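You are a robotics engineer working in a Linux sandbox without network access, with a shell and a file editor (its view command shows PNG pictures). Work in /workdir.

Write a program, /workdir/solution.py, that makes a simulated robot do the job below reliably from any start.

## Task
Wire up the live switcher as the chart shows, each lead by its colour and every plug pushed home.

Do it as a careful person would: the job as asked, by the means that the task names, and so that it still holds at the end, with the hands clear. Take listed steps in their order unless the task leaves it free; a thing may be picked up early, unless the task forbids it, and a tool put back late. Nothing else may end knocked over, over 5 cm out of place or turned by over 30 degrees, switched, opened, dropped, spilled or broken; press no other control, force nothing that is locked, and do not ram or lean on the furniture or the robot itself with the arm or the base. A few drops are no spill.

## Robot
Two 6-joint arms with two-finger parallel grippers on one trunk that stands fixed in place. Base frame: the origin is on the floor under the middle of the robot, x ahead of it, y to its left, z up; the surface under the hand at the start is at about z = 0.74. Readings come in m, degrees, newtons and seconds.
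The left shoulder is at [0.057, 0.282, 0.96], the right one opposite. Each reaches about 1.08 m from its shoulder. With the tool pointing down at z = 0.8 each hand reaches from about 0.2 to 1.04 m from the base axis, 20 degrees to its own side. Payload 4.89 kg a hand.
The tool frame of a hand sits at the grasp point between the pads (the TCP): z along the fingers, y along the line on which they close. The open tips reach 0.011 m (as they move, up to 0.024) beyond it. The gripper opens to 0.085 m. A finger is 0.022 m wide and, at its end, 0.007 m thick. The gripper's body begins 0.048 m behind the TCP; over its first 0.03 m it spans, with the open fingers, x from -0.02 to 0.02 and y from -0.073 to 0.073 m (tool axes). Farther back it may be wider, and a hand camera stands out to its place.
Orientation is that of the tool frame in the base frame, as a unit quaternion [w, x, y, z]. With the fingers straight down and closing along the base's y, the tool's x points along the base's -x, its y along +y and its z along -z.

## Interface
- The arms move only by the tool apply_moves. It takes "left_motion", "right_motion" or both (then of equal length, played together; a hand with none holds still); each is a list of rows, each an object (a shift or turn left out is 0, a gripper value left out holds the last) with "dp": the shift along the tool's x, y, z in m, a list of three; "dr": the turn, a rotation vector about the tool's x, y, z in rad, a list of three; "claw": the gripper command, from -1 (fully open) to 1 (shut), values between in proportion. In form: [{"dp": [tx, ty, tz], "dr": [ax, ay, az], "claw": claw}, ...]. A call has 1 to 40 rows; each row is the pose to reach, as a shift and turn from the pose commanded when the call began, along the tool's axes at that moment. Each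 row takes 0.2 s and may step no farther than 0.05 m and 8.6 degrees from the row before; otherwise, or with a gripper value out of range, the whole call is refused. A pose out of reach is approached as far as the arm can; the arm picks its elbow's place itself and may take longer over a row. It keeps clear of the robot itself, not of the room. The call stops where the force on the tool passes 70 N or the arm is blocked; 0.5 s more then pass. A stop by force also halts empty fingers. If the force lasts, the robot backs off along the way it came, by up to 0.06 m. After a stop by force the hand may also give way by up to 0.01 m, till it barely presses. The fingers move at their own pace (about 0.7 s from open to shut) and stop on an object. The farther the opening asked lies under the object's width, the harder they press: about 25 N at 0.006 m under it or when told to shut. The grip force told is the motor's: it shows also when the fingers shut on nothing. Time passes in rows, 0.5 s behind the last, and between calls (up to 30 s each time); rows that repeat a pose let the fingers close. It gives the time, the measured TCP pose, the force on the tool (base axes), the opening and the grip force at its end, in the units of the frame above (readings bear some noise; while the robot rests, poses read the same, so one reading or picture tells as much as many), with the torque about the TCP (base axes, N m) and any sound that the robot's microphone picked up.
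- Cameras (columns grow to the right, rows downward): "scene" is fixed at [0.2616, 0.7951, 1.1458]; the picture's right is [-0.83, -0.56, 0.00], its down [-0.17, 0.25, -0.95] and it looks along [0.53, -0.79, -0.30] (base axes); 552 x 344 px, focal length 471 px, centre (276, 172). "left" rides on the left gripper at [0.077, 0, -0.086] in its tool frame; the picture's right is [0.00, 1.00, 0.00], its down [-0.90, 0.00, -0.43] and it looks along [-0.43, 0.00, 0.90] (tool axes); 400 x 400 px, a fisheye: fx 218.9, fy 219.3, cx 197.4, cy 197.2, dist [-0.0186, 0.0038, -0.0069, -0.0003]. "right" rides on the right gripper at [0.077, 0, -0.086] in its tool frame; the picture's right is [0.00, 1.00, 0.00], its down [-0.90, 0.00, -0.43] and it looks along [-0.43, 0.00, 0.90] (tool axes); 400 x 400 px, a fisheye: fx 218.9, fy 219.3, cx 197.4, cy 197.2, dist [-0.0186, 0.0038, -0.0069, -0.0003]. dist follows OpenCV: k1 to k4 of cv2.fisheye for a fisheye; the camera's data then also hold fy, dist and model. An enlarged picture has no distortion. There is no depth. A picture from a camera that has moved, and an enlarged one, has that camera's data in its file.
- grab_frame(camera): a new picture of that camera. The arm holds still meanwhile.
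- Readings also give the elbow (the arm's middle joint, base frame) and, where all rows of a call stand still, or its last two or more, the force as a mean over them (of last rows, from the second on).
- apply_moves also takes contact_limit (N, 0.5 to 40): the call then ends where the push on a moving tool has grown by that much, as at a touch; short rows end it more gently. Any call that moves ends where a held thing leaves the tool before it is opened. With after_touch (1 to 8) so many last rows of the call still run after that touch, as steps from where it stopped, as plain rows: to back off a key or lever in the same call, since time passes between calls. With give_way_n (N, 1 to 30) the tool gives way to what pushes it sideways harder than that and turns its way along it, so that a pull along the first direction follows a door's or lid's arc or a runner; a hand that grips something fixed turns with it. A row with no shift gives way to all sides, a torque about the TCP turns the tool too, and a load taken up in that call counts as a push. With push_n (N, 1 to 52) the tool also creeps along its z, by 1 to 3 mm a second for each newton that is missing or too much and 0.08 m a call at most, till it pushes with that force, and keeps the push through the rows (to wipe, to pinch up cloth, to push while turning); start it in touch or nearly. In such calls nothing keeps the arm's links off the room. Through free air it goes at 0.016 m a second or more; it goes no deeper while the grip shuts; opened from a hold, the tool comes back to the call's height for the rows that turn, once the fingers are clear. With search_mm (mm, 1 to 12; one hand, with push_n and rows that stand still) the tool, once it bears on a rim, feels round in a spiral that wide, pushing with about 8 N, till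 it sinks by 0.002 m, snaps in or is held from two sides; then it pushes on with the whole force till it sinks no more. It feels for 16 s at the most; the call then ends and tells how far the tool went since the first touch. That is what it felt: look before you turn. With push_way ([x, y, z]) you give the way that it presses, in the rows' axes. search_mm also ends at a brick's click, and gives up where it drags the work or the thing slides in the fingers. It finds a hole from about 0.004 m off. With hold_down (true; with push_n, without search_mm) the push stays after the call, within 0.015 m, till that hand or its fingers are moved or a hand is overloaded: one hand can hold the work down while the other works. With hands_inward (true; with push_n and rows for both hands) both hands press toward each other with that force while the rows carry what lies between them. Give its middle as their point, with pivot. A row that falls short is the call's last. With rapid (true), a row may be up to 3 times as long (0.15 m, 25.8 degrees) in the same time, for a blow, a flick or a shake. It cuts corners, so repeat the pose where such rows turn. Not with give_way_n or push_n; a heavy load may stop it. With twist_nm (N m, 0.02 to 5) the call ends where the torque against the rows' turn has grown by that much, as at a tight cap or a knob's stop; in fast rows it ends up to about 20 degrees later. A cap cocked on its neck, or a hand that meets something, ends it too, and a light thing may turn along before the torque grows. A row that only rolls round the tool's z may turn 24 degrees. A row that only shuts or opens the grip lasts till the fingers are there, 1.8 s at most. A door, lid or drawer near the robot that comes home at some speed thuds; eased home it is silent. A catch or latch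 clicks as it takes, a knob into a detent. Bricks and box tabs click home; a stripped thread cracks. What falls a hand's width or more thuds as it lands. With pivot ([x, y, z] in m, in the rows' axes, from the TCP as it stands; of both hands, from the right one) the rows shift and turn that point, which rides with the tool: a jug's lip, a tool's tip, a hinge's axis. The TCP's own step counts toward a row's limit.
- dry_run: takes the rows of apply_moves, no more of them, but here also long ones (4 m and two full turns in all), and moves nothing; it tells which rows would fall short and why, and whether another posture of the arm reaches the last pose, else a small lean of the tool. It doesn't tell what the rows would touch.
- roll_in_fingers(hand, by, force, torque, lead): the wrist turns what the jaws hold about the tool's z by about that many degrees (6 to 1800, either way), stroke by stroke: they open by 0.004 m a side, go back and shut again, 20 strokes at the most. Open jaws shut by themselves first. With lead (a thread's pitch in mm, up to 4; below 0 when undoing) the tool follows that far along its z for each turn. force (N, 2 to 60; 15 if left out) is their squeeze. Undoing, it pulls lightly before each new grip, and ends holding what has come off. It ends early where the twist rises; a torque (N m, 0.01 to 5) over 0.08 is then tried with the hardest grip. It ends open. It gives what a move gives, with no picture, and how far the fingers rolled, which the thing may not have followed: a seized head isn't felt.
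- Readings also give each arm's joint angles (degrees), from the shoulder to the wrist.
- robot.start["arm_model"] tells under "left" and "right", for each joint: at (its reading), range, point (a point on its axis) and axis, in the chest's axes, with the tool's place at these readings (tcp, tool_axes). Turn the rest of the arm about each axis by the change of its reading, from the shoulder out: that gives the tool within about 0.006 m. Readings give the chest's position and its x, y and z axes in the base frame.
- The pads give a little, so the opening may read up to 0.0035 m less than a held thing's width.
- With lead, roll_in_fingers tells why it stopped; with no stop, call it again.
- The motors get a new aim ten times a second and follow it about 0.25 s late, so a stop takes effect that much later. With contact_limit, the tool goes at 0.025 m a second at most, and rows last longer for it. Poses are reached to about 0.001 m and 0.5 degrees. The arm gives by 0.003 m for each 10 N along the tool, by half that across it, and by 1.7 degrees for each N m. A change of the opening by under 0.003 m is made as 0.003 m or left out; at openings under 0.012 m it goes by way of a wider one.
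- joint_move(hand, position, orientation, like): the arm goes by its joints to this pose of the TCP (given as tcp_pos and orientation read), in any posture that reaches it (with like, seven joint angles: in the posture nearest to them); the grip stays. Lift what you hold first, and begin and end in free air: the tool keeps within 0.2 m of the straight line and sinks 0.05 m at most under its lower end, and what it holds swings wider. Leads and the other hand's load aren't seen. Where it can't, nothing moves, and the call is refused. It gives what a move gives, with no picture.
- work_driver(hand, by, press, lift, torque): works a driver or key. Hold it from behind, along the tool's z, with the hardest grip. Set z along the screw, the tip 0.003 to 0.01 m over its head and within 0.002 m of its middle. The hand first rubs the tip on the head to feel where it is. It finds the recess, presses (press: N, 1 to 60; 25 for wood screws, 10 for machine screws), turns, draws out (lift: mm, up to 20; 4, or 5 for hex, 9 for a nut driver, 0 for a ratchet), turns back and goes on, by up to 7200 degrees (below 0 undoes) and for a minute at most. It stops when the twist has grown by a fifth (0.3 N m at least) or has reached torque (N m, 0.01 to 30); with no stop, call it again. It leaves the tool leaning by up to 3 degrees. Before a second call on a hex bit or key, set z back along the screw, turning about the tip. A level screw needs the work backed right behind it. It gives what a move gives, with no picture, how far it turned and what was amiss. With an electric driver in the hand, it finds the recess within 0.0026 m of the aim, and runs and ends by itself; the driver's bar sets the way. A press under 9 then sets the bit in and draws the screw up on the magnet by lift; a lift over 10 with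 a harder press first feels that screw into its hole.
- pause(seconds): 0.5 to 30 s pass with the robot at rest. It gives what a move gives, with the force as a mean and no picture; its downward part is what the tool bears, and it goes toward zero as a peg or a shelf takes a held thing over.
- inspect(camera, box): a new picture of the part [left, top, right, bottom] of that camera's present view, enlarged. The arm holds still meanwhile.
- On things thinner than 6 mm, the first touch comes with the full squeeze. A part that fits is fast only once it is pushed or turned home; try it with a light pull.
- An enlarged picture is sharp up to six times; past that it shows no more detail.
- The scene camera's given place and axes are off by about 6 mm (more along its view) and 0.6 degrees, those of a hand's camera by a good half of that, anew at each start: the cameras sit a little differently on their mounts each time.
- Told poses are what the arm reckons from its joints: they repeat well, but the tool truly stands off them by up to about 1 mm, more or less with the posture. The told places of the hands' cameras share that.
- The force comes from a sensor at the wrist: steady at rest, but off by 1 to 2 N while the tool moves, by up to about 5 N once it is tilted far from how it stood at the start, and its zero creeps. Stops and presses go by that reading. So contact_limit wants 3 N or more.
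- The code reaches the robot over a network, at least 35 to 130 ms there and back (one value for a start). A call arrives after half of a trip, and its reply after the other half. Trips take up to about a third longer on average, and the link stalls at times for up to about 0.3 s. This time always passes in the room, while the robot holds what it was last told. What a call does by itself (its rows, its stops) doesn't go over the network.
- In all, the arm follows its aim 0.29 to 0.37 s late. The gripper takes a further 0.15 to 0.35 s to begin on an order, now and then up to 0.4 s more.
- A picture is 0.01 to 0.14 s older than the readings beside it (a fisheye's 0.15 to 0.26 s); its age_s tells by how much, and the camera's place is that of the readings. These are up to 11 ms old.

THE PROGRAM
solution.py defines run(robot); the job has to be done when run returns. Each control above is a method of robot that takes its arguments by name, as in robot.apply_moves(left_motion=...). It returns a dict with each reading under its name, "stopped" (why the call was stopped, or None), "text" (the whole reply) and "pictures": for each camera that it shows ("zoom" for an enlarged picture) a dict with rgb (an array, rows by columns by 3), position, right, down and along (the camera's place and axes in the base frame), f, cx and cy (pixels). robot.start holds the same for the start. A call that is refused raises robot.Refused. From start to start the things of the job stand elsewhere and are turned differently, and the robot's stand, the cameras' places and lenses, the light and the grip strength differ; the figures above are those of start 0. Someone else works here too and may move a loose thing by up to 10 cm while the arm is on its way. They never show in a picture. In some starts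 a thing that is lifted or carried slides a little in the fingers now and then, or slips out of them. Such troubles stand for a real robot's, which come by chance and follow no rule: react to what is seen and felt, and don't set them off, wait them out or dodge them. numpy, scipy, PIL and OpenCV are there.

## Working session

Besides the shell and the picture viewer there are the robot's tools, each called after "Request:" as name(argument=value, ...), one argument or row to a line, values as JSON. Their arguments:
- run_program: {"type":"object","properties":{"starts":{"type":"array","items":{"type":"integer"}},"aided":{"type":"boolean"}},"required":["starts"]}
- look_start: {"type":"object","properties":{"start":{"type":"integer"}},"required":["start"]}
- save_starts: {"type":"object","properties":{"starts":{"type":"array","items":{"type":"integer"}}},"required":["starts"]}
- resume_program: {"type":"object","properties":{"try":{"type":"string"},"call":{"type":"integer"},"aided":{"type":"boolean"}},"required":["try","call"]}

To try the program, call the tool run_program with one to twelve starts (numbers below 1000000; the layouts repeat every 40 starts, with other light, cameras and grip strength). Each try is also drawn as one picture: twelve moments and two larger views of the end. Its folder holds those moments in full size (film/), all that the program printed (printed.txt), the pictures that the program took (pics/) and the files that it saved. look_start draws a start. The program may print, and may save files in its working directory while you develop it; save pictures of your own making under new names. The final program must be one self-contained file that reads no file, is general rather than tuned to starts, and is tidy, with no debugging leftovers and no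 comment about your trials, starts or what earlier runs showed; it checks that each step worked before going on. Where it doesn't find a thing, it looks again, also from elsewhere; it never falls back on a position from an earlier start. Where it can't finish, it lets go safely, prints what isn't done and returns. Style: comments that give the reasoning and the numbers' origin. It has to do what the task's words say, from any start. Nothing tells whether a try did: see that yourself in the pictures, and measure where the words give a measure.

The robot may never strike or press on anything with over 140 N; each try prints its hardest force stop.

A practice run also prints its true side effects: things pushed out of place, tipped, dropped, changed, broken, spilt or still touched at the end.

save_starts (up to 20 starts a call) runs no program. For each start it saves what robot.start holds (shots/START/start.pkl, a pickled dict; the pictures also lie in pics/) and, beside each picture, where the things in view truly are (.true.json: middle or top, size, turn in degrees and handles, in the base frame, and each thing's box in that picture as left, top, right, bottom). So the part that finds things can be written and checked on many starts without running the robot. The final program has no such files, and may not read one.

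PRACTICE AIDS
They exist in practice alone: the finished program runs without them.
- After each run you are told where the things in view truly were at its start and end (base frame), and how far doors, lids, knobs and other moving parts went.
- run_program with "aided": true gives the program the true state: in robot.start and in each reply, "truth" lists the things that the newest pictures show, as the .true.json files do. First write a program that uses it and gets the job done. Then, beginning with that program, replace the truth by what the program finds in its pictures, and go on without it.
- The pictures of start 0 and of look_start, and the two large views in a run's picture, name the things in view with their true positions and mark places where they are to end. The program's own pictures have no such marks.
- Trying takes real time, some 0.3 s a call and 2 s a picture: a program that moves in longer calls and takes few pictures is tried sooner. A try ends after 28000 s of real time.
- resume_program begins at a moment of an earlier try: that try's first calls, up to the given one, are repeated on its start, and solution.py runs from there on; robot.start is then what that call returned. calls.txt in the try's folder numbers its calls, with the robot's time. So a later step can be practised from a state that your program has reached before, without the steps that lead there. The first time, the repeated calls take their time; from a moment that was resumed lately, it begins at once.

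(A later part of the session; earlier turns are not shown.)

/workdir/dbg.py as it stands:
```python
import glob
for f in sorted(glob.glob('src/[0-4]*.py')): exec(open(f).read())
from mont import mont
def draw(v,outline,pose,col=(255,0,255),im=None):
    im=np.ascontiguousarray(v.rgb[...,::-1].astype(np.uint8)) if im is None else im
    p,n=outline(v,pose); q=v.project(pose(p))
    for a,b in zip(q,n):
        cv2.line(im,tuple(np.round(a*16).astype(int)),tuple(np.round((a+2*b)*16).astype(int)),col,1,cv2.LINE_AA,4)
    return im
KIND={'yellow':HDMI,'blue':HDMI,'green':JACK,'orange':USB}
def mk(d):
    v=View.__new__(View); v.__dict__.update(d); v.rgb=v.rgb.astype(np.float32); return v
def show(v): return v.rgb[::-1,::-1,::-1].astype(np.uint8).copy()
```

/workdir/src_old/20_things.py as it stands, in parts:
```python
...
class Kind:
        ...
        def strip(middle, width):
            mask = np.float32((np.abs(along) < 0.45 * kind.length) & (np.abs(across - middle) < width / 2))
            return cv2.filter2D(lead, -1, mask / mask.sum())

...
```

```bash
cd /workdir && cat src/20_things.py src/30_sockets.py src/40_reading.py
```

```text
# ---------------------------------------------------------------- the kit

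@dataclass(frozen=True)
class Kind:
    """Sizes (m) of one kind of plug and of its hole, as measured in enlarged pictures."""
    width: float
    height: float
    length: float       # of the coloured body; a plug's frame sits in its middle, x to the tip
    tip: float          # the metal part, which goes in whole
    hole: tuple
    round: bool = False

    @property
    def nose(self):
        return self.length / 2 + self.tip


HDMI = Kind(0.020, 0.012, 0.032, 0.009, (0.0152, 0.0057))
USB = Kind(0.017, 0.010, 0.032, 0.009, (0.0132, 0.0057))
JACK = Kind(0.014, 0.014, 0.033, 0.029, (0.00755, 0.00755), round=True)
BOOT = 0.010                    # the cone between a plug's body and its cord
CORD = 0.005                    # thick
DESK = 0.74                     # as told
SOCKET_HEIGHT = 0.040           # above the desk
SOCKET_PITCH = 0.042            # on the switcher

# The words that the kit can carry. Which socket goes to which, and by what colour, is read anew.
PORTS = {"MIC": JACK, "PHONES": JACK, "CAM 1": HDMI, "CAM 2": HDMI, "OUT": HDMI, "USB": USB}
LABELS = [*PORTS, "IN"]
# A small device has one socket, in the middle of its face: (kind, label, width of the face).
DEVICES = {"CAMERA OUT": (HDMI, "OUT", 0.13), "MICROPHONE OUT": (JACK, "OUT", 0.085),
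           "MONITOR IN": (HDMI, "IN", 0.13), "RECORDER USB": (USB, "USB", 0.10)}

# A lead's hue is its direction in the plane of (log red/green, log blue/green) once the desk's
# own colour is divided out: (direction, half width in degrees, least strength that counts).
HUES = {"yellow": (-76, 17, 0.30), "orange": (-44, 17, 0.38),
        "green": (-133, 32, 0.20), "blue": (125, 40, 0.17)}


def tint(rgb, desk_colour, colour):
    """How strongly each pixel has a lead's colour; 1 is the least that counts."""
    direction, half_width, least = HUES[colour]
    level = np.log(blur(rgb, 0.7) / desk_colour + 0.15)       # the offset quiets dark, noisy pixels
    red, blue = level[..., 0] - level[..., 1], level[..., 2] - level[..., 1]
    off = np.abs((np.degrees(np.arctan2(blue, red)) - direction + 180) % 360 - 180)
    return np.hypot(red, blue) / least * np.clip((half_width + 5 - off) / 10, 0, 1)


def lead_tint(view, *colours):
    """1 where a pixel surely shows a lead of one of these colours, 0 where it doesn't."""
    strongest = np.max([tint(view.rgb, view.desk_colour, colour) for colour in colours], 0)
    return np.clip(2 * strongest - 1.5, 0, 1)


def ring(x, half_y, half_z, count=24):
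    angle = np.linspace(0, 2 * np.pi, count, endpoint=False)
    return np.stack([np.full(count, x), half_y * np.cos(angle), half_z * np.sin(angle)], 1)


def body_points(kind):
    """Points whose hull is a plug's body. Its edges are rounded by about 1.6 mm."""
    rounding = 0.0016
    ball = rounding * np.vstack([ring(np.sin(a), np.cos(a), np.cos(a), 12) for a in np.radians(range(-90, 91, 30))])
    half = np.array([kind.length, kind.width, kind.height]) / 2 - rounding
    if kind.round:
        core = np.vstack([ring(side * half[0], half[1], half[2]) for side in (-1, 1)])
    else:
        core = grid([-1, 1], [-1, 1], [-1, 1]).reshape(-1, 3) * half
    return (core[:, None] + ball).reshape(-1, 3)


def boot_points(kind, margin=0.0):
    back = -kind.length / 2
    return np.vstack([ring(back, 0.004 + margin, 0.004 + margin),
                      ring(back - BOOT - 5 * margin, 0.003 + margin, 0.003 + margin)])


def hull(view, pose, points):
    """The points on a convex part's outline, in the order that makes normals point outward."""
    pixels = view.project(pose(points)).astype(np.float32)
    return points[cv2.convexHull(pixels, returnPoints=False).ravel()]


def inside(pixels, polygon):
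    polygon = polygon.astype(np.float32)
    return np.array([cv2.pointPolygonTest(polygon, (float(u), float(v)), False) > 0
                     for u, v in pixels])


def plug_outline(kind):
    """The outline of body and boot, without the stretches where one runs into the other."""
    body, boot, cord = body_points(kind), boot_points(kind), boot_points(kind, 0.0012)

    def outline(view, pose):
        def rim(part, cover):
            corners = hull(view, pose, part)
            points, normals = along_segments(view, pose, corners, np.roll(corners, -1, 0), 0.001)
            free = ~inside(view.project(pose(points)), view.project(pose(hull(view, pose, cover))))
            return points[free], normals[free]

        points, normals = rim(body, cord)
        more, more_normals = rim(boot, body * 1.1)
        flank = np.abs(more[:, 0] + kind.length / 2 + BOOT / 2) < 0.45 * BOOT
        return np.vstack([points, more[flank]]), np.vstack([normals, more_normals[flank]])

    return outline


# ---------------------------------------------------------------- where a hand's camera sits

def pad_outline(gap):
    """The far edge and the tip edge of both pads' inner faces, in the open tool's frame."""
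    starts, ends = [], []
    for side in (-1, 1):
        y = side * gap / 2
        for a, b in (([-0.011, y, -0.018], [-0.011, y, 0.006]), ([-0.006, y, 0.011], [0.006, y, 0.011])):
            starts.append(b if side < 0 else a)
            ends.append(a if side < 0 else b)
    return lambda view, pose: along_segments(view, pose, np.array(starts), np.array(ends), 0.0007)


def camera_offset(view, tool, gap):
    """The camera's true place less its told one (tool axes), from the dark pads over the desk."""
    darkness = -np.log(blur(view.rgb.mean(2), 0.8) + 40)
    outline = pad_outline(gap)
    points, normals = outline(view, tool)
    steps = np.arange(-0.013, 0.0131, 0.001)        # well over three times the mounts' stated scatter
    shifts = grid(steps, steps, steps).reshape(-1, 3)
    pixels = view.project(tool(points + shifts[:, None]))
    fall = sample(darkness, pixels - 2.5 * normals) - sample(darkness, pixels + 2.5 * normals)
    guess = tool * Pose(shifts[np.argmax(np.clip(fall, -0.2, 0.4).sum(1))])
    found, share = fit_pose(view, -view.rgb.mean(2), outline, guess, [0.003] * 3 + [1e-6] * 3,
                            (0.001, 0.0006, 0.0004), 12)
    return -tool.inverse()(found.p), share


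# ---------------------------------------------------------------- finding plugs and cords

CELL = 0.0015           # of the maps of the desk; about one pixel of a hand's camera at 0.3 m


def desk_map(view, height):
    """The places that a hand's camera overlooks, and which of them are in its picture."""
    places = grid(view.place[0] + np.arange(-0.15, 0.36, CELL),
                  view.place[1] + np.arange(-0.36, 0.36, CELL), [DESK + height])
    return places, view.shows(view.project(places))


def strip_mean(field, yaw, length, aside, width):
    """A map's mean over a strip that runs along `yaw`, `aside` of each cell."""
    along, across, _ = np.moveaxis(CELL * grid(np.arange(-18, 19), np.arange(-18, 19), [0]) @ turn("z", yaw), -1, 0)
    mask = np.float32((np.abs(along) < length / 2) & (np.abs(across - aside) < width / 2))
    return cv2.filter2D(np.float32(field), -1, mask / mask.sum())


def plug_spots(view, colour, kind):
    """Where a lead swells to a plug's size, with bare desk on both sides; the clearest first."""
    places, shown = desk_map(view, kind.height / 2)
    lead = np.where(shown, np.clip(view.look_up(tint(view.rgb, view.desk_colour, colour), places) - 0.6, 0, 1), 1)
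    score = 0.0
    for yaw in range(0, 180, 15):
        flanks = [strip_mean(lead, yaw, 0.9 * kind.length, side * 0.3 * kind.width, 0.004) for side in (-1, 1)]
        beside = [strip_mean(lead, yaw, 0.9 * kind.length, side * (kind.width / 2 + 0.008), 0.005) for side in (-1, 1)]
        score = np.maximum(score, np.minimum(*flanks) - np.maximum(*beside))
    score = blur(score, 1.0)
    peaks = (score == ndimage.maximum_filter(score, 25)) & (score > 0.5) & shown     # a cord scores 0.4
    return places[peaks][np.argsort(-score[peaks])]


def other_leads(view, colour):
    return lead_tint(view, *set(HUES) - {colour})


def cord_spots(view, colour):
    """Stretches of a cord with nothing else between or under the fingers, as poses with x along the cord."""
    places, shown = desk_map(view, CORD / 2)
    cord = np.where(shown, view.look_up(lead_tint(view, colour), places), 0)
    others = np.where(shown, view.look_up(other_leads(view, colour), places), 1)
    yaws = np.arange(-90, 90, 10)
    # Its own colour close beside means a plug's body; farther out, a loop.
    beside = ((-0.012, 0.011), (-0.007, 0.004), (0.007, 0.004), (0.012, 0.011))
    scores = np.array([strip_mean(cord, yaw, 0.026, 0, 0.004) - 8 * strip_mean(others, yaw, 0.03, 0, 0.034)
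                       - 2 * np.max([strip_mean(cord, yaw, 0.026, *strip) for strip in beside], 0) for yaw in yaws])
    score = blur(scores.max(0), 0.8)
    peaks = (score == ndimage.maximum_filter(score, 5)) & (score > 0.5)
    return [Pose(place, turn("z", yaw)) for place, yaw in zip(places[peaks], yaws[scores.argmax(0)[peaks]])]


def outline_contrast(view, coloured, outline, pose, shifts):
    """For each shift of a plug, how much more coloured the picture is inside its outline than outside."""
    points, normals = (part[::2] for part in outline(view, pose))
    pixels, band = view.project(pose(points) + shifts[:, None]), 0.0014 * view.scale(pose.p) * normals
    return np.mean(sample(coloured, pixels - band) - sample(coloured, pixels + band), 1)


def fit_plug(view, colour, kind, outline, guess, spread):
    """Refines a plug's pose. Edges are sought in a measure of colour that is linear in the light,
    so that blur doesn't move them, and capped, so that shading on the plug makes none."""
    direction, level = np.radians(HUES[colour][0]), view.rgb / view.desk_colour
    chroma = level @ [np.cos(direction), -np.cos(direction) - np.sin(direction), np.sin(direction)]
    full = np.percentile(view.look_up(chroma, guess(0.6 * body_points(kind))), 70)
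    if full < 0.03:
        return guess, 0.0
    return fit_pose(view, np.minimum(chroma / full, 0.7), outline, guess, spread,
                    (0.003, 0.002, 0.001, 0.0006, 0.0004), 0.08)


def find_plug(view, colour, kind, near, yaws=range(0, 360, 8)):
    """The pose of a plug within 0.012 m of a place, and the share of its outline that is seen."""
    coloured, outline, trials = blur(lead_tint(view, colour), 1.0), plug_outline(kind), []
    steps = np.arange(-0.012, 0.0121, 0.0015)
    shifts = grid(steps, steps, [0.0]).reshape(-1, 3)

    def corded(pose):           # which end is which: the colour goes on behind the body, not before it
        reach = kind.length / 2 + np.array([0.008, 0.012, 0.016])
        ends = view.look_up(coloured, pose(grid(np.r_[-reach, reach], [-0.002, 0, 0.002], [0.0]))).max(1)
        return ends[:3].mean() - ends[3:].mean()

    for yaw in yaws:
        pose = Pose(near, turn("z", yaw))
        score = outline_contrast(view, coloured, outline, pose, shifts)
        pose = pose.shifted(shifts[score.argmax()])
        if score.max() > 0.3 and corded(pose) > -0.2:
            trials.append((score.max(), pose))
    guesses = [pose for _, pose in sorted(trials, key=lambda trial: -trial[0])[:3]]
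    free = np.array([1, 1, 1, 1e-5 if kind.round else 1, 1, 1])     # a round plug's roll doesn't show
    fits = [fit_plug(view, colour, kind, outline, pose, free * [0.004, 0.004, 0.002, 0.1, 0.06, 0.15])
            for pose in guesses]
    best = max(fits, key=lambda fit: fit[1], default=(Pose(near), 0.0))
    if fits and best[1] < 0.75:     # it may hang on a cord, higher and aslant
        sight = (view.place - near) / (view.place - near)[2]
        for higher, roll, pitch in itertools.product((0.005, 0.012), (0,) if kind.round else (-0.5, 0, 0.5), (0, 0.3)):
            guess = guesses[0].shifted(higher * sight).nudged([0, 0, 0, roll, pitch, 0])
            pose, share = fit_plug(view, colour, kind, outline, guess, free * [0.005, 0.005, 0.005, 0.3, 0.2, 0.2])
            fits.append((pose, share - 0.1))
    return max(fits, key=lambda fit: fit[1], default=best)


def held_plug(view, colour, kind, tool, grasped):
    """A plug's pose in the tool's frame. Between the pads it can only slide and tip."""
    def ends(view, pose):       # the flanks lie in the pads' shadow
        points, normals = whole(view, pose)
        lit = np.abs(points[:, 0]) > kind.length / 2 - 0.004
        return points[lit], normals[lit]

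    def merit(fit):             # the distance from the camera shows least, so a slip has to be plain
        distance, angle = gap_between(start, fit[0])
        return fit[1] - 15 * distance - 0.01 * angle

    coloured, whole, start = blur(lead_tint(view, colour), 1.0), plug_outline(kind), tool * grasped
    spread = [0.003, 0.0007, 0.003, 1e-6 if kind.round else 0.01, 0.06, 0.015]
    fits = [fit_plug(view, colour, kind, ends, start, spread)]
    if fits[0][1] < 0.85:
        sight = (start.p - view.place) / np.linalg.norm(start.p - view.place)
        shifts = np.arange(-0.014, 0.0141, 0.0007)[:, None] * np.cross(sight, tool.R[:, 1])
        for tipped in np.radians(np.arange(-30, 31, 5)):
            for farther in (-0.004, 0, 0.004):
                guess = start.nudged([0, 0, 0, 0, tipped, 0]).shifted(farther * sight)
                guess = guess.shifted(shifts[outline_contrast(view, coloured, ends, guess, shifts).argmax()])
                fits.append(fit_plug(view, colour, kind, ends, guess, spread))
    pose, share = max(fits, key=merit)
    return tool.inverse() * pose, share


# ---------------------------------------------------------------- finding sockets
# A socket's frame sits in the mouth of its hole, x pointing in.

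def hole_rim(kind, grown=0.0):
    """Corners of a hole's rim, in order round it."""
    half_y, half_z = np.array(kind.hole) / 2 + grown
    if kind.round:
        return ring(0.0, half_y, half_z, 16)
    return np.array([[0, half_y, half_z], [0, -half_y, half_z], [0, -half_y, -half_z], [0, half_y, -half_z]])


def hole_outline(kind):
    rim = hole_rim(kind)
    return lambda view, pose: along_segments(view, pose, rim, np.roll(rim, -1, 0), 0.0007)


def hole_contrast(view, kind, places, yaw=0.0):
    """How much lighter (log) than the hole each half of the plate is, if a socket were at each place."""
    light = np.log(blur(view.rgb.mean(2), max(0.6, 0.0005 * view.scale(places.reshape(-1, 3).mean(0)))) + 8)

    def levels(points):
        return view.look_up(light, places[..., None, :] + points @ turn("z", yaw).T)

    hole = levels(np.vstack([hole_rim(kind, -0.0018), [0, 0, 0]])).max(-1)
    frame = hole_rim(kind, 0.0026)
    frame = frame if kind.round else np.vstack([frame, (frame + np.roll(frame, 1, 0)) / 2])
    return np.array([levels(frame[side * frame[:, 1] > -1e-6]).min(-1) - hole for side in (-1, 1)])


def socket_spots(view):
    """Dark holes in light plates at socket height: (contrast, place, kind), the clearest first."""
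    places = grid(view.place[0] + np.arange(0.14, 0.5, 0.0015),
                  view.place[1] + np.arange(-0.15, 0.15, 0.001), [DESK + SOCKET_HEIGHT])
    kinds = (HDMI, JACK)                # at this distance a USB hole looks like an HDMI one
    contrasts = np.array([hole_contrast(view, kind, places).min(0) for kind in kinds])
    best = contrasts.max(0) * view.shows(view.project(places))
    peaks = (best == ndimage.maximum_filter(best, 19)) & (best > 0.15)
    spots = zip(best[peaks], places[peaks], [kinds[k] for k in contrasts.argmax(0)[peaks]])
    return sorted(spots, key=lambda spot: -spot[0])


def face_yaw(view, place):
    """The turn of a device's face: that at which its level edges line up best."""
    light = np.log(blur(view.rgb.mean(2), 0.8) + 20)
    face = grid([0.0], np.arange(-0.034, 0.0341, 0.001), np.arange(-SOCKET_HEIGHT - 0.004, 0.034, 0.0004))
    yaws = np.arange(-30, 30.1, 0.5)
    sharpness = [np.sum(np.diff(view.look_up(light, Pose(place, turn("z", yaw))(face)).mean(0)) ** 2)
                 for yaw in yaws]
    return yaws[np.argmax(ndimage.gaussian_filter1d(sharpness, 1.5))]


def fit_socket(view, kind, guess, within):
    """The pose of the socket near a guess, and the share of its rim that is seen there."""
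    steps = np.arange(-within, within + 1e-4, 0.0007)
    places = guess(grid(1.5 * steps, steps, [0.0]))
    halves = hole_contrast(view, kind, places, guess.yaw)
    contrast = 0.7 * halves.max(0) + 0.3 * halves.min(0)        # a finger may hide one side
    if contrast.max() < 0.1:
        return guess, 0.0
    guess = Pose(places.reshape(-1, 3)[contrast.argmax()], guess.R)
    light = view.rgb.mean(2)
    plate = np.median(view.look_up(light, guess(hole_rim(kind, 0.0026))))
    return fit_pose(view, -np.minimum(light / plate, 1.2), hole_outline(kind), guess,
                    [0.005, 0.005, 1e-6, 1e-6, 1e-6, 1e-6], (0.0015, 0.001, 0.0006), 0.06)


# ---------------------------------------------------------------- reading labels and the chart

def line_of_text(ink, width=None):
    """Crops writing (1 on 0) to its extent and scales it to 14 pixels in height."""
    per_row = (ink > 0.5).sum(1)
    runs, _ = ndimage.label(per_row > 0.12 * per_row.max())
    rows = runs == 1 + np.bincount(runs, per_row)[1:].argmax()
    columns = np.flatnonzero((ink[rows] > 0.5).any(0))
    ink = ink[rows, columns[0]:columns[-1] + 1]
    width = width or max(8, round(14 * ink.shape[1] / ink.shape[0]))
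    ink = blur(cv2.resize(ink, (width, 14), interpolation=cv2.INTER_AREA), 0.8)
    return (ink - ink.mean()) / (ink.std() + 1e-6)


def unlikeness(seen, phrase):
    """Mean squared difference from the phrase in plain strokes, whose letters may stretch."""
    canvas = np.zeros((70, 45 * len(phrase)), np.uint8)
    cv2.putText(canvas, phrase, (8, 55), cv2.FONT_HERSHEY_SIMPLEX, 1.6, 255, 4, cv2.LINE_AA)
    drawn = line_of_text(canvas.astype(np.float32) / 255, seen.shape[1])
    costs = np.mean((seen.T[:, None] - drawn.T) ** 2, -1)
    best = np.r_[costs[0, :2], np.full(len(costs) - 2, np.inf)]
    for column in costs[1:]:        # each column seen moves on by one drawn column, or by 0 or 2 at a price
        earlier = np.r_[np.inf, np.inf, best]
        best = column + np.min([earlier[1:-1], earlier[2:] + 0.1, earlier[:-2] + 0.1], 0)
    return best[-2:].min() / len(costs)


def read(patch, phrases):
    """Which of the phrases a patch of one line of print shows, or None."""
    ground = np.median(np.r_[patch[0], patch[-1], patch[:, 0], patch[:, -1]])
    ink = np.abs(patch - ground)
    ink = np.clip(ink / (np.percentile(ink, 95) + 1e-6), 0, 1).astype(np.float32)
    if not (ink > 0.5).any():
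        return None
    seen = line_of_text(ink)
    (first, phrase), (second, _) = sorted((unlikeness(seen, phrase), phrase) for phrase in phrases)[:2]
    return phrase if first < 0.7 and second > 1.08 * first else None


def read_label(view, socket):
    """The word between a socket's plate and the top of its device."""
    face = grid([0.0], np.arange(0.0205, -0.0205, -0.0003), np.arange(0.0275, 0.0105, -0.0003))
    return read(view.look_up(view.rgb[..., 1], socket(face)).T, LABELS)


def sheet(view, pose, half_width, half_height, cell):
    """A picture redrawn as seen from straight before a pose's y-z plane, and each pixel's place."""
    places = pose(grid([0.0], -np.arange(-half_width, half_width, cell),
                       -np.arange(-half_height, half_height, cell)).swapaxes(0, 1))
    return view.look_up(view.rgb, places), places


def paper_tint(rgb, colour):
    paper = cv2.dilate(blur(rgb, 1.5), np.ones((25, 25), np.uint8))
    return tint(rgb, blur(paper, 6) + 1, colour)


def chart_bar(view, board, colour):
    """The middle of the line of this colour that is 0.09 m long and 0.007 m thick."""
    rgb, places = sheet(view, board, 0.28, 0.14, 0.0018)
    lines = cv2.blur(np.minimum(paper_tint(rgb, colour), 4), (51, 3))
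    score = lines - np.maximum(np.roll(lines, 6, 0), np.roll(lines, -6, 0))
    return Pose(places.reshape(-1, 3)[score.argmax()], board.R)


def read_box(view, box, colour, phrases):
    """The text inside a frame of this colour (0.15 by 0.04 m), or None if that isn't seen whole."""
    rgb, _ = sheet(view, box, 0.11, 0.045, 0.0006)
    for least in (0.7, 0.45, 0.25):     # blur pales a thin line
        frame = ndimage.binary_dilation(paper_tint(rgb, colour) > least, np.ones((3, 3)))
        areas, _ = ndimage.label(ndimage.binary_fill_holes(frame) & ~frame)
        sizes = np.bincount(areas.ravel(), minlength=2)[1:]
        if sizes.max() > 9000:          # well over half of a box
            break
    else:
        return None
    pixels = np.argwhere(areas == 1 + sizes.argmax())[:, ::-1]
    corners = [pixels[np.argmax(pixels @ way)] for way in ([-1, -1], [1, -1], [1, 1], [-1, 1])]
    flatten = cv2.getPerspectiveTransform(np.float32(corners), np.float32([[-2, -6], [302, -6], [302, 76], [-2, 76]]))
    return read(cv2.warpPerspective(rgb.mean(2), flatten, (300, 70)), phrases)
```

```bash
cd /workdir && cat dev/log.py; cat runs/023_start8/log.txt | cut -c1-220 | sed -n 1,200p | grep -n -B12 -A25 MISSED
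```

```text
# ---- development logging only
import pickle, time as _time
_run = run
_L = {'views': [], 'T': {}, 'n': 0, 't': 0}
_LOG = open('log.txt', 'w')
def _say(*a): print(f"[{_L['n']} t={_L['t']:.0f}]", *a, file=_LOG, flush=True)
def _f(p): return '(' + ' '.join(f'{x:.4f}' for x in p) + ')'
def _pose(P):
    if P is None: return 'None'
    e = Rotation.from_matrix(P.R).as_euler('ZYX', degrees=True)
    return f"{_f(P.p)} y{e[0]:.1f} p{e[1]:.1f} r{e[2]:.1f}"
def _truth(name, near):
    c = [t for t in _L.get('last', []) if t['name'] == name]
    if not c: return ''
    t = min(c, key=lambda t: np.linalg.norm(np.array(t['centre']) - near))
    return f"TRUE {t['centre']} y{t['yaw']+90:.0f} tilt{t['tilt']}"
def _keep(tag, view, **k):
    d = dict(view.__dict__); d['rgb'] = d['rgb'].astype(np.uint8); _L['views'].append((tag, _L['n'], d, k))
def run(robot):
    class R:
        start = robot.start; Refused = robot.Refused
        def __getattr__(s, name):
            def call(**k):
                r = getattr(robot, name)(**k); _L['n'] += 1; _L['t'] = r.get('t', _L['t'])
                if 'truth' in r and r.get('pictures'): _L['last'] = r['truth']
                extra = [l for l in r.get('text', '').splitlines() if 'heard' in l or 'felt' in l or 'short' in l or 'left the' in l]
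                h = 'left' if 'left_motion' in k else 'right'
                if k.get('contact_limit') == 3: _L['touch'].append((r[h + '_tcp_pos'], bool(r.get('stopped'))))
                if 'push_n' in k or extra or (r.get('stopped') and k.get('contact_limit', 9) > 4):
                    _say('  call', {a: b for a, b in k.items() if 'motion' not in a and a != 'push_way'}, r.get(h + '_tcp_pos'), r.get(h + '_wrist_force'), str(r.get('stopped'))[:110], [e[:160] for e in extra])
                return r
            return call
    g = globals()
    def wrap(name, after, owner=None):
        f = getattr(owner, name) if owner else g[name]
        def w(*a, **k):
            r = f(*a, **k); after(r, *a, **k); return r
        setattr(owner, name, w) if owner else g.__setitem__(name, w)
    def before(name, fn, owner):
        f = getattr(owner, name)
        def w(*a, **k): fn(*a, **k); return f(*a, **k)
        setattr(owner, name, w)
    names = {HDMI: 'HDMI', USB: 'USB', JACK: 'JACK'}
    def a_lying(r, view, colour, kind, near, yaws=None):
        _keep('check' if yaws is not None else 'lying', view, kind=names[kind], pose=(r[0].p, r[0].R), share=r[1], colour=colour, near=near)
        if yaws is not None: _say(f'  check {colour} {r[1]:.2f}', ((r[0].p - near) * 1000).round(1), f'plug {r[0].yaw:.1f} face {face_yaw(view, near + [kind.length / 2, 0, 0]):.1f}')
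    wrap('find_plug', a_lying)
    def a_held(r, view, colour, kind, tool, expected):
        P = tool * r[0]; _keep('held', view, kind=names[kind], pose=(P.p, P.R), share=r[1], colour=colour, tool=(tool.p, tool.R), expected=(expected.p, expected.R))
        c = P([(kind.tip - BOOT) / 2, 0, 0]); d = expected.inverse() * r[0]
        _say(f'  held {r[1]:.2f} mid', _pose(Pose(c, P.R)), 'chg', (d.p * 1000).round(1), f'{gap_between(expected, r[0])[1]:.0f}deg', _truth(colour + ' plug', c))
    wrap('held_plug', a_held)
    def a_sock(r, view, kind, guess, within):
        if within > .003: _say(f'  socket {r[1]:.2f}', _f(r[0].p), f'y{r[0].yaw:.1f} chg', ((r[0].p - guess.p) * 1000).round(1))
        _keep('sock' if within > .003 else 'sock0', view, kind=names[kind], pose=(r[0].p, r[0].R), share=r[1])
    wrap('fit_socket', a_sock)
    wrap('cord_spots', lambda r, view, colour: _keep('cord', view, pts=np.array([p.p for p in r]).reshape(-1, 3), colour=colour))
    wrap('calibrate', lambda r, s, h: _say('calib', h.side, (h.camera_shift * 1000).round(1), h.desk_colour.round()), Job)
    wrap('find_sockets', lambda r, s: _say('sockets', '; '.join(f"{n.replace('SWITCHER','sw')} {k.pose.p[0]:.3f} {k.pose.p[1]:.3f} {k.pose.yaw:.0f}" for n, k in s.sockets.items())), Job)
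    wrap('survey', lambda r, s: _say('survey', '; '.join(c[0] + ' ' + ', '.join(f"{p.p[0]:.3f} {p.p[1]:.3f} {p.yaw:.0f}" for p in ps) for c, ps in r.items())), Job)
    wrap('choose', lambda r, s, l: _say('CHOOSE', r[0], r[1].name, _pose(r[2])), Job)
    wrap('look_around', lambda r, h: _keep('survey', r, side=h.side), Hand)
    wrap('pinch', lambda r, s, h, tool, *w, **kw: _say(f'  pinched {h.side} {(h.pose.p[2]-tool.p[2])*1000:.1f} above, gap {h.gap}', _pose(h.pose)), Job)
    before('pull_clear', lambda *a: _say('PULL CLEAR'), Job)
    before('touch', lambda s, h, mouth, way: _L.update(touch=[], mouth=mouth, way=way), Job)
    def rel(p): return ((np.array(p) - _L['mouth'].p) @ turn('z', Pose([0,0,0], np.c_[_L['way'], UP, UP]).yaw) * 1000).round(1)
    wrap('touch', lambda r, s, h, mouth, way: _say('  touch', *[f"{rel(p)}{'' if st else ' free'}" for p, st in _L['touch']]), Job)
    wrap('push_home', lambda r, s, h, k, held: _say('  PLUGGED' if k.latched else '  STUCK' if k.plugged else '  MISSED', k.name, _f(k.pose.p), rel(h.pose.p), f"{gap_between(h.pose, _L['mouth'])[1]:.1f}deg"), Job)
    def a_box(r, view, middle, colour, phrases):
        _keep('box', view, middle=(middle.p, middle.R), colour=colour, text=r)
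        if not r: _say('  box unread', colour, _f(middle.p))
    wrap('read_box', a_box)
    wrap('read_chart', lambda r, s: _say('chart', '; '.join(f'{c} {a} {b}' for c, (a, b) in s.leads.items())), Job)
    _init = Trouble.__init__
    def init(s, *a): _say('TROUBLE', str(a[0])[:200]); _init(s, *a)
    Trouble.__init__ = init
    _p = print
    g['print'] = lambda *a, **k: None if (not k and (str(a[0]).startswith('chart') or 'snapped' in str(a[0]))) else _p(*[str(x)[:70] if not k else x for x in a], **k)
    try: _run(R())
    finally:
        pickle.dump(_L['views'], open('views.pkl', 'wb')); _say('cpu', round(_time.process_time()))
41-[161 t=251]   held 0.48 mid (0.8321 0.0343 0.7802) y1.0 p-0.5 r0.2 chg [0.3 0.1 0.3] 1deg TRUE [0.833, 0.033, 0.777] y-1 tilt80
42-[161 t=251]   socket 1.00 (0.8969 0.0344 0.7800) y1.0 chg [-0.5 -0.2 -0. ]
43-[163 t=253]   held 0.55 mid (0.8385 0.0321 0.7801) y1.0 p0.4 r-0.1 chg [0.4 0.1 0.1] 0deg TRUE [0.839, 0.031, 0.777] y-1 tilt80
44-[163 t=253]   socket 1.00 (0.8970 0.0340 0.7800) y1.0 chg [ 0.1 -0.4 -0. ]
45-[166 t=261]   touch [ 2.9 -0.4  0.3]
46-[169 t=266]   touch [ 1.4 -0.6  0.7]
47-[170 t=269]   call {'push_n': 20} [0.8499, 0.0314, 0.8043] [-18.2, -0.7, 3.3] None []
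48-[171 t=272]   call {'push_n': 26} [0.8572, 0.0314, 0.8054] [-20.1, -0.5, 4.1] None []
49-[172 t=275]   call {'push_n': 32} [0.8786, 0.0339, 0.8046] [-3.3, 0.4, 0.9] None []
50-[173 t=277]   call {'push_n': 32} [0.8845, 0.0336, 0.8062] [-31.7, 4.0, 6.8] None []
51-[174 t=280]   call {'push_n': 32} [0.8845, 0.0336, 0.8062] [-32.1, 3.9, 6.6] None []
52-[175 t=283]   call {'push_n': 1} [0.8837, 0.0337, 0.805] [-0.6, 0.0, 0.2] None []
53:[176 t=286]   MISSED SWITCHER MIC (0.9362 0.0344 0.7800) [27.6  0.1  0.2] 0.3deg
54-[178 t=289]   held 0.20 mid (0.8510 0.0337 0.7799) y0.9 p0.0 r0.3 chg [ 0.2 -0.1 -0. ] 0deg TRUE [0.831, 0.034, 0.779] y8 tilt33
55-[178 t=289] TROUBLE the green plug is no longer between the fingers
56-[199 t=318] sockets CAMERA OUT 0.893 0.262 1; MICROPHONE OUT 0.865 0.117 5; sw PHONES 0.899 -0.007 1; sw MIC 0.898 0.035 1; sw CAM 2 0.901 -0.091 0; sw OUT 0.901 -0.133 0; sw CAM 1 0.901 -0.047 0; RECORDER USB 0.897 -0.2
57-[209 t=325] survey y 0.856 0.339 29; o 0.808 -0.388 -17; g 0.739 0.030 -14, 0.817 0.197 -34; b 0.743 -0.481 2
58-[209 t=325] CHOOSE green SWITCHER MIC (0.7388 0.0297 0.7464) y-13.7 p-0.5 r0.0
59-[215 t=343]   pinched left 1.5 above, gap 0.014 (0.7309 0.0334 0.7668) y166.0 p14.9 r-180.0
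60-[218 t=351]   held 0.95 mid (0.8327 0.0336 0.7803) y0.8 p-0.3 r-0.0 chg [0.1 0.1 0.2] 0deg TRUE [0.834, 0.034, 0.78] y1 tilt89
61-[218 t=351]   socket 0.91 (0.8977 0.0346 0.7800) y1.0 chg [-0.6 -0.  -0. ]
62-[221 t=353]   held 1.00 mid (0.8398 0.0338 0.7795) y1.4 p0.3 r0.1 chg [0.1 0.1 0.2] 0deg TRUE [0.841, 0.034, 0.779] y1 tilt88
63-[221 t=353]   socket 1.00 (0.8980 0.0346 0.7800) y1.0 chg [ 0.3 -0.  -0. ]
64-[224 t=359]   touch [ 1.5 -0.  -0.1]
65-[227 t=365]   touch [ 3.1 -0.3 -0.4]
66-[228 t=368]   call {'push_n': 20} [0.8668, 0.0332, 0.8] [-17.0, -0.3, 2.7] None []
67-[229 t=371]   call {'push_n': 26} [0.8788, 0.0334, 0.7999] [-22.8, 1.3, 2.8] None ['heard: snap']
68-[229 t=371]   PLUGGED SWITCHER MIC (0.9019 0.0339 0.7800) [33.4 -0.8 -0. ] 1.4deg
69-[239 t=382] survey y 0.857 0.339 29; o 0.808 -0.388 -18; g 0.820 0.213 -7; b 0.743 -0.481 2
70-[239 t=382] CHOOSE green MICROPHONE OUT (0.8197 0.2134 0.7458) y-6.9 p0.2 r0.0
71-[245 t=399]   pinched left 1.2 above, gap 0.014 (0.8137 0.2146 0.7665) y173.5 p15.1 r-179.9
72-[248 t=409]   held 0.86 mid (0.7989 0.1104 0.7802) y5.2 p0.5 r0.1 chg [-0.1  0.1  0.1] 1deg TRUE [0.8, 0.111, 0.781] y5 tilt87
73-[248 t=409]   socket 0.97 (0.8656 0.1171 0.7800) y5.5 chg [ 0.5  0.3 -0. ]
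74-[251 t=412]   held 0.90 mid (0.8080 0.1119 0.7801) y5.7 p1.0 r0.1 chg [-0.1  0.1  0.2] 1deg TRUE [0.809, 0.112, 0.78] y6 tilt87
75-[251 t=412]   socket 1.00 (0.8657 0.1171 0.7800) y5.5 chg [ 0.1 -0.  -0. ]
76-[254 t=418]   touch [ 1.9 -0.4 -0.6]
77-[257 t=425]   touch [ 4.1 -0.2  0.5]
78-[258 t=427]   call {'push_n': 20} [0.8384, 0.1132, 0.7994] [-11.4, -1.4, 2.2] None []
```

```bash
cd /workdir && sed -n 30,44p runs/023_start8/log.txt | cut -c1-220; python3 sv.py 023_start8 held,lying 150 180; cat sv.py
```

```text
[127 t=190]   held 0.97 mid (0.8446 -0.0882 0.7808) y0.7 p1.2 r0.2 chg [-0.2  0.   0.5] 1deg TRUE [0.844, -0.089, 0.781] y0 tilt89
[127 t=190]   socket 0.98 (0.9007 -0.0910 0.7800) y0.0 chg [ 0.4 -2.3 -0. ]
[130 t=192]   held 0.93 mid (0.8530 -0.0912 0.7804) y-0.3 p-0.1 r0.0 chg [-0.2 -0.   0.5] 1deg TRUE [0.852, -0.092, 0.78] y-1 tilt90
[130 t=192]   socket 1.00 (0.9014 -0.0909 0.7800) y0.0 chg [0.7 0.  0. ]
[133 t=198]   touch [-0.8 -0.4  0.2]
[136 t=204]   touch [ 1.4 -0.1 -0.2]
[137 t=206]   call {'push_n': 20} [0.8783, -0.0907, 0.8009] [-19.1, -3.3, 0.8] None ['heard: snap']
[137 t=206]   PLUGGED SWITCHER CAM 2 (0.9010 -0.0908 0.7800) [11.2  0.2 -0.7] 0.9deg
[151 t=222] survey y 0.859 0.346 22; o 0.808 -0.388 -18; g 0.853 0.241 -30, 0.766 0.067 -16; b 0.743 -0.481 2
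[151 t=222] CHOOSE green SWITCHER MIC (0.7663 0.0674 0.7468) y-16.3 p-0.8 r-0.1
[157 t=240]   pinched left 6.6 above, gap 0.014 (0.7582 0.0697 0.7719) y163.7 p15.5 r-179.7
[161 t=251]   held 0.48 mid (0.8321 0.0343 0.7802) y1.0 p-0.5 r0.2 chg [0.3 0.1 0.3] 1deg TRUE [0.833, 0.033, 0.777] y-1 tilt80
[161 t=251]   socket 1.00 (0.8969 0.0344 0.7800) y1.0 chg [-0.5 -0.2 -0. ]
[163 t=253]   held 0.55 mid (0.8385 0.0321 0.7801) y1.0 p0.4 r-0.1 chg [0.4 0.1 0.1] 0deg TRUE [0.839, 0.031, 0.777] y-1 tilt80
[163 t=253]   socket 1.00 (0.8970 0.0340 0.7800) y1.0 chg [ 0.1 -0.4 -0. ]
6
# sv.py RUNDIR tag [from to] -> v/a.png
from dbg import *
import sys,pickle
V=pickle.load(open(f'runs/{sys.argv[1]}/views.pkl','rb')); tags=sys.argv[2].split(',')
lo,hi=(int(sys.argv[3]),int(sys.argv[4])) if len(sys.argv)>3 else (0,9999)
K={'HDMI':HDMI,'USB':USB,'JACK':JACK}; ims=[];L=[]
for t,n,d,k in V:
    if t in tags and lo<=n<=hi:
        v=mk(d); im=np.ascontiguousarray(v.rgb[...,::-1].astype(np.uint8))
        if 'pose' in k: im=draw(v,(hole_outline if t.startswith('sock') else plug_outline)(K[k['kind']]),Pose(*k['pose']))
        if 'pts' in k:
            for q in v.project(k['pts']): cv2.circle(im,tuple(np.round(q).astype(int)),1,(255,0,255),-1)
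        ims.append(im[::-1,::-1].copy()); L.append(f"{n} {k.get('share',0):.2f}")
n=len(ims); cols=4 if n<=12 else 6
mont(ims[:30],cols,'v/a.png',1.0 if n<=12 else .68,L); print(n)
```

View /workdir/v/a.png

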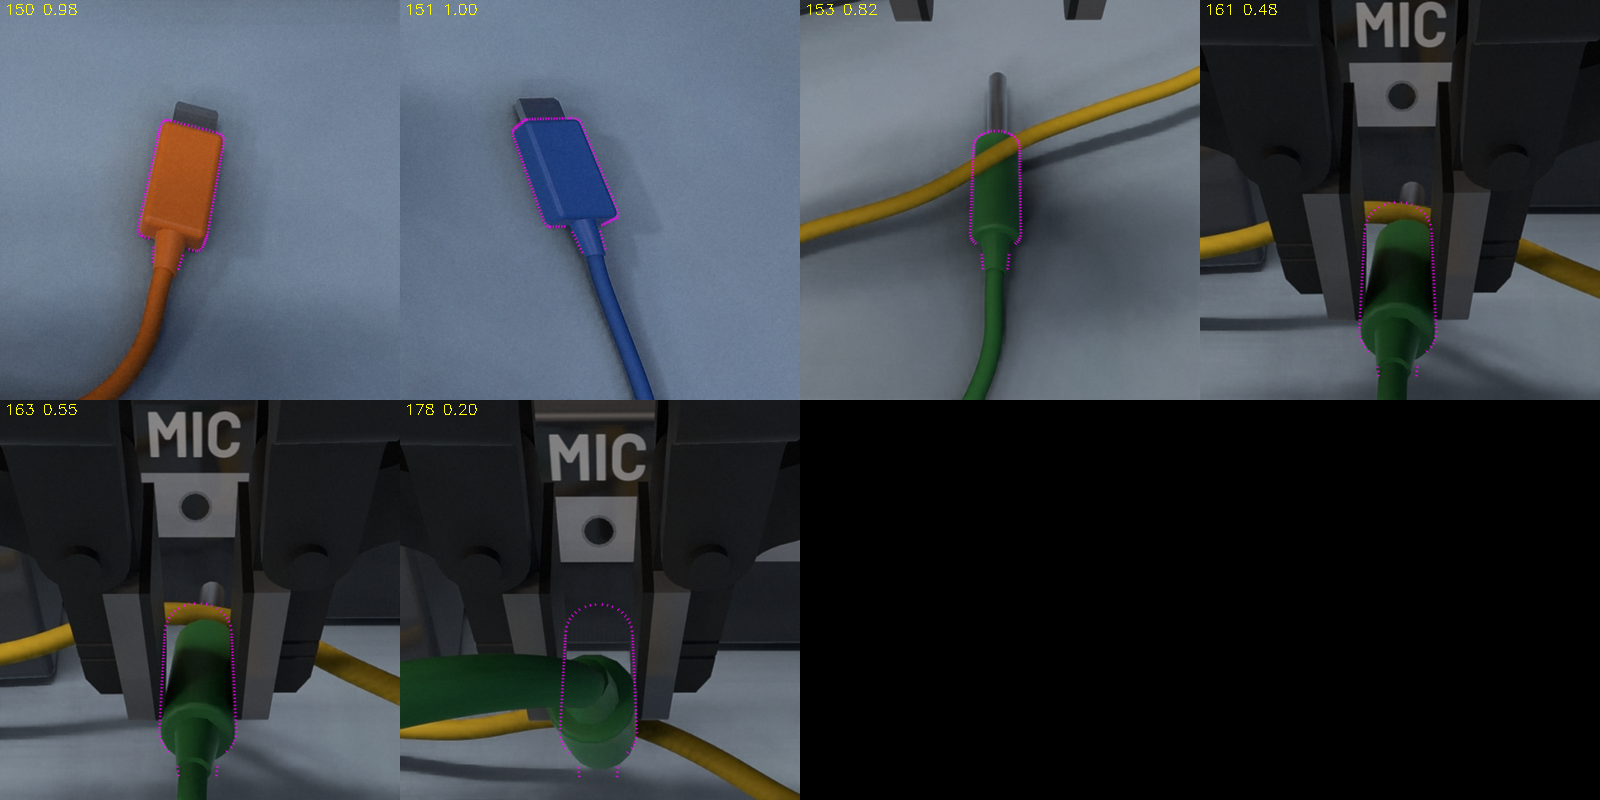

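```bash
cd /workdir && cat > t24.py <<'E'
import glob,re,sys
rows=[]
for f in sorted(glob.glob('runs/0[12][0-9]_start*/log.txt')):
    if int(f[5:8])<17: continue
    last=None
    for l in open(f):
        m=re.search(r'held ([\d.]+) .*',l)
        if m: last=(float(m.group(1)),l.strip()[-90:])
        m=re.search(r'(PLUGGED|MISSED|STUCK) (\w+ \w+)',l)
        if m and last: rows.append((last[0],m.group(1),m.group(2),f[5:16],last[1])); last=None
rows.sort()
print(len(rows))
for r in rows[:22]: print(r)
print([ (r[0],r[3]) for r in rows if r[1]!='PLUGGED'])
E
python3 t24.py; grep -h 'pinched' runs/023_*/log.txt | awk '{print $5}' | sort -n | uniq -c | tail -12
```

```text
349
(0.52, 'MISSED', 'SWITCHER MIC', '022_start8/', '[155 t=241]   held 0.52 mid (0.8404 0.0330 0.7796) y1.1 p-3.5 r-0.2 chg [0.7 0.1 0.2] 5deg')
(0.53, 'MISSED', 'MICROPHONE OUT', '022_start15', '36 t=381]   held 0.53 mid (0.7906 0.1796 0.7795) y0.1 p0.1 r-0.2 chg [-2.  -0.2 -1.1] 0deg')
(0.55, 'MISSED', 'SWITCHER MIC', '023_start8/', '.0321 0.7801) y1.0 p0.4 r-0.1 chg [0.4 0.1 0.1] 0deg TRUE [0.839, 0.031, 0.777] y-1 tilt80')
(0.62, 'MISSED', 'MICROPHONE OUT', '022_start10', '2 t=365]   held 0.62 mid (0.7786 0.1891 0.7815) y-3.9 p0.8 r-0.1 chg [-2.1 -0.   2.1] 0deg')
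(0.63, 'PLUGGED', 'MONITOR IN', '023_start21', '0.7793) y-1.7 p0.1 r-0.1 chg [-0.9 -0.  -1.2] 10deg TRUE [0.786, -0.422, 0.778] y-3 tilt95')
(0.74, 'MISSED', 'SWITCHER MIC', '022_start21', ' t=147]   held 0.74 mid (0.7917 0.0345 0.7799) y-0.1 p-0.1 r-0.3 chg [-6.   0.1  1.2] 5deg')
(0.75, 'PLUGGED', 'RECORDER USB', '022_start18', '2 t=268]   held 0.75 mid (0.8033 -0.2255 0.7793) y0.1 p-1.2 r0.2 chg [-0.8  0.   1.3] 2deg')
(0.76, 'MISSED', 'RECORDER USB', '020_start10', '2150 0.7789) y-0.6 p0.1 r0.1 chg [0.2 0.1 0. ] 10deg TRUE [0.768, -0.215, 0.78] y-1 tilt90')
(0.77, 'PLUGGED', 'MONITOR IN', '023_start18', '05 0.7794) y0.4 p-0.6 r-0.1 chg [-0.2 -0.1 -0.3] 6deg TRUE [0.802, -0.37, 0.779] y0 tilt91')
(0.8, 'PLUGGED', 'RECORDER USB', '023_start18', '52 0.7801) y0.2 p-1.3 r-0.1 chg [-0.8  0.   1.3] 2deg TRUE [0.803, -0.225, 0.78] y0 tilt91')
(0.82, 'PLUGGED', 'SWITCHER OUT', '023_start10', '30 0.7804) y0.3 p0.2 r-0.0 chg [ 0.9 -0.   1. ] 8deg TRUE [0.802, -0.083, 0.781] y0 tilt89')
(0.83, 'PLUGGED', 'RECORDER USB', '021_start1/', '6 0.7799) y0.4 p-0.1 r-0.1 chg [-0.5 -0.   1. ] 0deg TRUE [0.803, -0.126, 0.779] y0 tilt90')
(0.83, 'PLUGGED', 'SWITCHER MIC', '022_start0/', '143 t=221]   held 0.83 mid (0.7925 0.0838 0.7805) y-0.4 p-0.2 r-0.1 chg [0.4 0.2 0.7] 0deg')
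(0.84, 'PLUGGED', 'RECORDER USB', '020_start7/', '56 0.7797) y-0.2 p0.1 r-0.1 chg [-0.7 -0.1  1.5] 0deg TRUE [0.802, -0.275, 0.78] y0 tilt90')
(0.84, 'PLUGGED', 'RECORDER USB', '021_start2/', ' 0.7810) y-1.7 p0.3 r-0.1 chg [-0.2  0.2  0.4] 1deg TRUE [0.833, -0.314, 0.781] y-2 tilt90')
(0.84, 'PLUGGED', 'RECORDER USB', '023_start23', ' 0.7819) y-0.8 p1.7 r-0.0 chg [-2.   0.2  2.8] 1deg TRUE [0.802, -0.275, 0.781] y-1 tilt88')
(0.85, 'PLUGGED', 'RECORDER USB', '023_start15', '47 0.7789) y-0.0 p-1.1 r0.3 chg [-0.6  0.1  1.1] 3deg TRUE [0.79, -0.215, 0.779] y0 tilt89')
(0.85, 'PLUGGED', 'SWITCHER CAM', '022_start19', '4 t=244]   held 0.85 mid (0.7985 -0.0920 0.7813) y-0.1 p0.9 r0.4 chg [-0.   0.1 -1.8] 0deg')
(0.86, 'MISSED', 'RECORDER USB', '020_start2/', ' 0.7798) y-1.7 p-0.6 r-0.2 chg [-0.1  0.2 -0. ] 2deg TRUE [0.83, -0.314, 0.782] y-2 tilt91')
(0.86, 'PLUGGED', 'MICROPHONE OUT', '019_start13', '3 0.7781) y-0.4 p-3.5 r-0.3 chg [-0.9  0.3  0.5] 5deg TRUE [0.794, 0.179, 0.779] y0 tilt88')
(0.86, 'PLUGGED', 'MONITOR IN', '020_start14', ' 0.7803) y-1.7 p0.2 r-0.2 chg [-0.2 -0.1  0.2] 2deg TRUE [0.839, -0.428, 0.779] y-2 tilt93')
(0.86, 'PLUGGED', 'RECORDER USB', '020_start10', '177 0.7818) y0.2 p1.7 r-0.0 chg [-2.7  0.1  2.2] 6deg TRUE [0.803, -0.218, 0.78] y0 tilt92')
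[(0.52, '022_start8/'), (0.53, '022_start15'), (0.55, '023_start8/'), (0.62, '022_start10'), (0.74, '022_start21'), (0.76, '020_start10'), (0.86, '020_start2/'), (0.87, '022_start15'), (0.88, '022_start21'), (0.89, '022_start8/'), (0.91, '020_start2/'), (0.93, '020_start2/'), (0.93, '020_start2/'), (0.93, '022_start21'), (0.95, '022_start5/'), (0.96, '022_start18'), (0.96, '022_start8/'), (0.96, '022_start21'), (0.98, '022_start15'), (0.98, '022_start18'), (0.98, '022_start8/'), (0.98, '020_start2/')]
     10 1.5
      5 1.6
      2 1.7
      2 1.8
      4 1.9
      2 2.0
      3 2.1
      1 2.4
      2 2.5
      1 3.4
      1 5.3
      1 6.6
```

```bash
cd /workdir && sed -n '/\[345 /,$p' runs/023_start10/log.txt | cut -c1-200 | head -60
```

```text
[345 t=574]   touch [ 2.9  0.3 -0.1]
[348 t=580]   touch [ 3.  -0.3 -0.3]
[349 t=583]   call {'push_n': 20} [0.809, 0.1864, 0.8003] [-14.1, 3.4, 5.6] None []
[350 t=586]   call {'push_n': 26} [0.8273, 0.1851, 0.7993] [-9.7, 0.9, 3.1] None ['heard: snap']
[350 t=586]   PLUGGED MICROPHONE OUT (0.8504 0.1835 0.7800) [39.6 -0.4 -0.5] 0.6deg
[357 t=597] survey y 0.803 0.388 19
[357 t=597] CHOOSE yellow CAMERA OUT (0.8034 0.3878 0.7449) y18.8 p1.4 r1.2
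[364 t=612]   pinched left 1.0 above, gap 0.0201 (0.7968 0.3858 0.7663) y-161.8 p15.1 r179.7
[367 t=623]   held 0.93 mid (0.7899 0.3153 0.7815) y-0.3 p0.0 r-0.3 chg [-0.3 -0.   1.4] 0deg TRUE [0.79, 0.315, 0.782] y0 tilt91
[367 t=623]   socket 1.00 (0.8474 0.3142 0.7800) y-0.5 chg [ 2.3 -0.6 -0. ]
[370 t=626]   held 0.94 mid (0.7999 0.3151 0.7798) y-0.3 p-0.2 r-0.1 chg [-0.3  0.   1.4] 0deg TRUE [0.8, 0.315, 0.78] y0 tilt91
[370 t=626]   socket 0.97 (0.8475 0.3142 0.7800) y-0.5 chg [ 0.1 -0.  -0. ]
[373 t=632]   touch [ 2.4 -0.   0.4]
[376 t=639]   touch [ 3.2  0.3 -0.1]
[377 t=641]   call {'push_n': 20} [0.828, 0.3144, 0.8002] [-16.1, 2.0, 3.6] None ['heard: snap']
[377 t=641]   PLUGGED CAMERA OUT (0.8509 0.3142 0.7800) [11.7  0.   0.3] 0.7deg
[382 t=651]   check yellow 0.98 [-5.2 -5.2 -0.5] plug 3.7 face 3.5
[385 t=660]   call {'push_n': 20} [0.8214, -0.048, 0.8] [-21.7, -4.9, 3.7] None []
[386 t=663]   call {'push_n': 26} [0.8218, -0.0475, 0.8] [-25.6, -3.4, 3.9] None []
[387 t=666]   call {'push_n': 32} [0.8245, -0.0448, 0.7995] [-31.9, -0.2, 4.7] None []
[388 t=669]   call {'push_n': 32} [0.8246, -0.0447, 0.7995] [-31.4, -0.3, 4.9] None []
[389 t=672]   call {'push_n': 1} [0.8238, -0.0451, 0.7991] [0.4, 6.3, 0.6] None []
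[390 t=673]   call {'contact_limit': 5} [0.8235, -0.0451, 0.799] [2.2, 3.3, 0.6] stopped in row 4 (right hand): the force on the tool changed by as much as was asked; the commanded pose now l []
[390 t=673]   PLUGGED SWITCHER CAM 2 (0.8492 -0.0427 0.7800) [  10.4 -359.5   -0.9] 4.4deg
[395 t=680]   check yellow 0.97 [ 0.6  0.4 -2. ] plug -0.4 face -0.5
[398 t=684]   check orange 0.97 [ 1.6  0.4 -0.1] plug -0.2 face -2.0
[401 t=688]   check orange 0.97 [-0.1 -1.5 -0.1] plug 0.8 face 2.0
[405 t=697]   check green 0.98 [-9.6 -2.7  0.4] plug 2.1 face 1.5
[408 t=706]   call {'push_n': 20} [0.8264, 0.0833, 0.7986] [-19.2, 6.3, 4.2] None []
[409 t=709]   call {'push_n': 26} [0.8267, 0.0832, 0.7987] [-28.3, 6.4, 5.9] None []
[410 t=712]   call {'push_n': 32} [0.8293, 0.0834, 0.7985] [-29.8, 7.0, 5.1] None []
[411 t=715]   call {'push_n': 32} [0.8295, 0.0835, 0.7985] [-33.7, 6.6, 5.5] None []
[412 t=718]   call {'push_n': 1} [0.829, 0.0836, 0.798] [-2.9, 4.0, 0.5] None []
[413 t=719]   call {'contact_limit': 5} [0.8287, 0.0836, 0.798] [-1.7, 2.3, 0.9] stopped in row 4 (left hand): the force on the tool changed by as much as was asked; the commanded pose now li []
[413 t=719]   PLUGGED SWITCHER MIC (0.8540 0.0843 0.7800) [  14.5 -230.7   -1.9] 2.5deg
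[417 t=727]   check green 0.95 [-0.9  1.2 -1.2] plug -3.7 face -4.0
[420 t=731]   check blue 0.96 [ 2.5  0.4 -0.7] plug 0.8 face 0.0
[424 t=740]   check blue 0.95 [-0.1  0.8 -1. ] plug -0.1 face 0.0
[426 t=749] cpu 52
```

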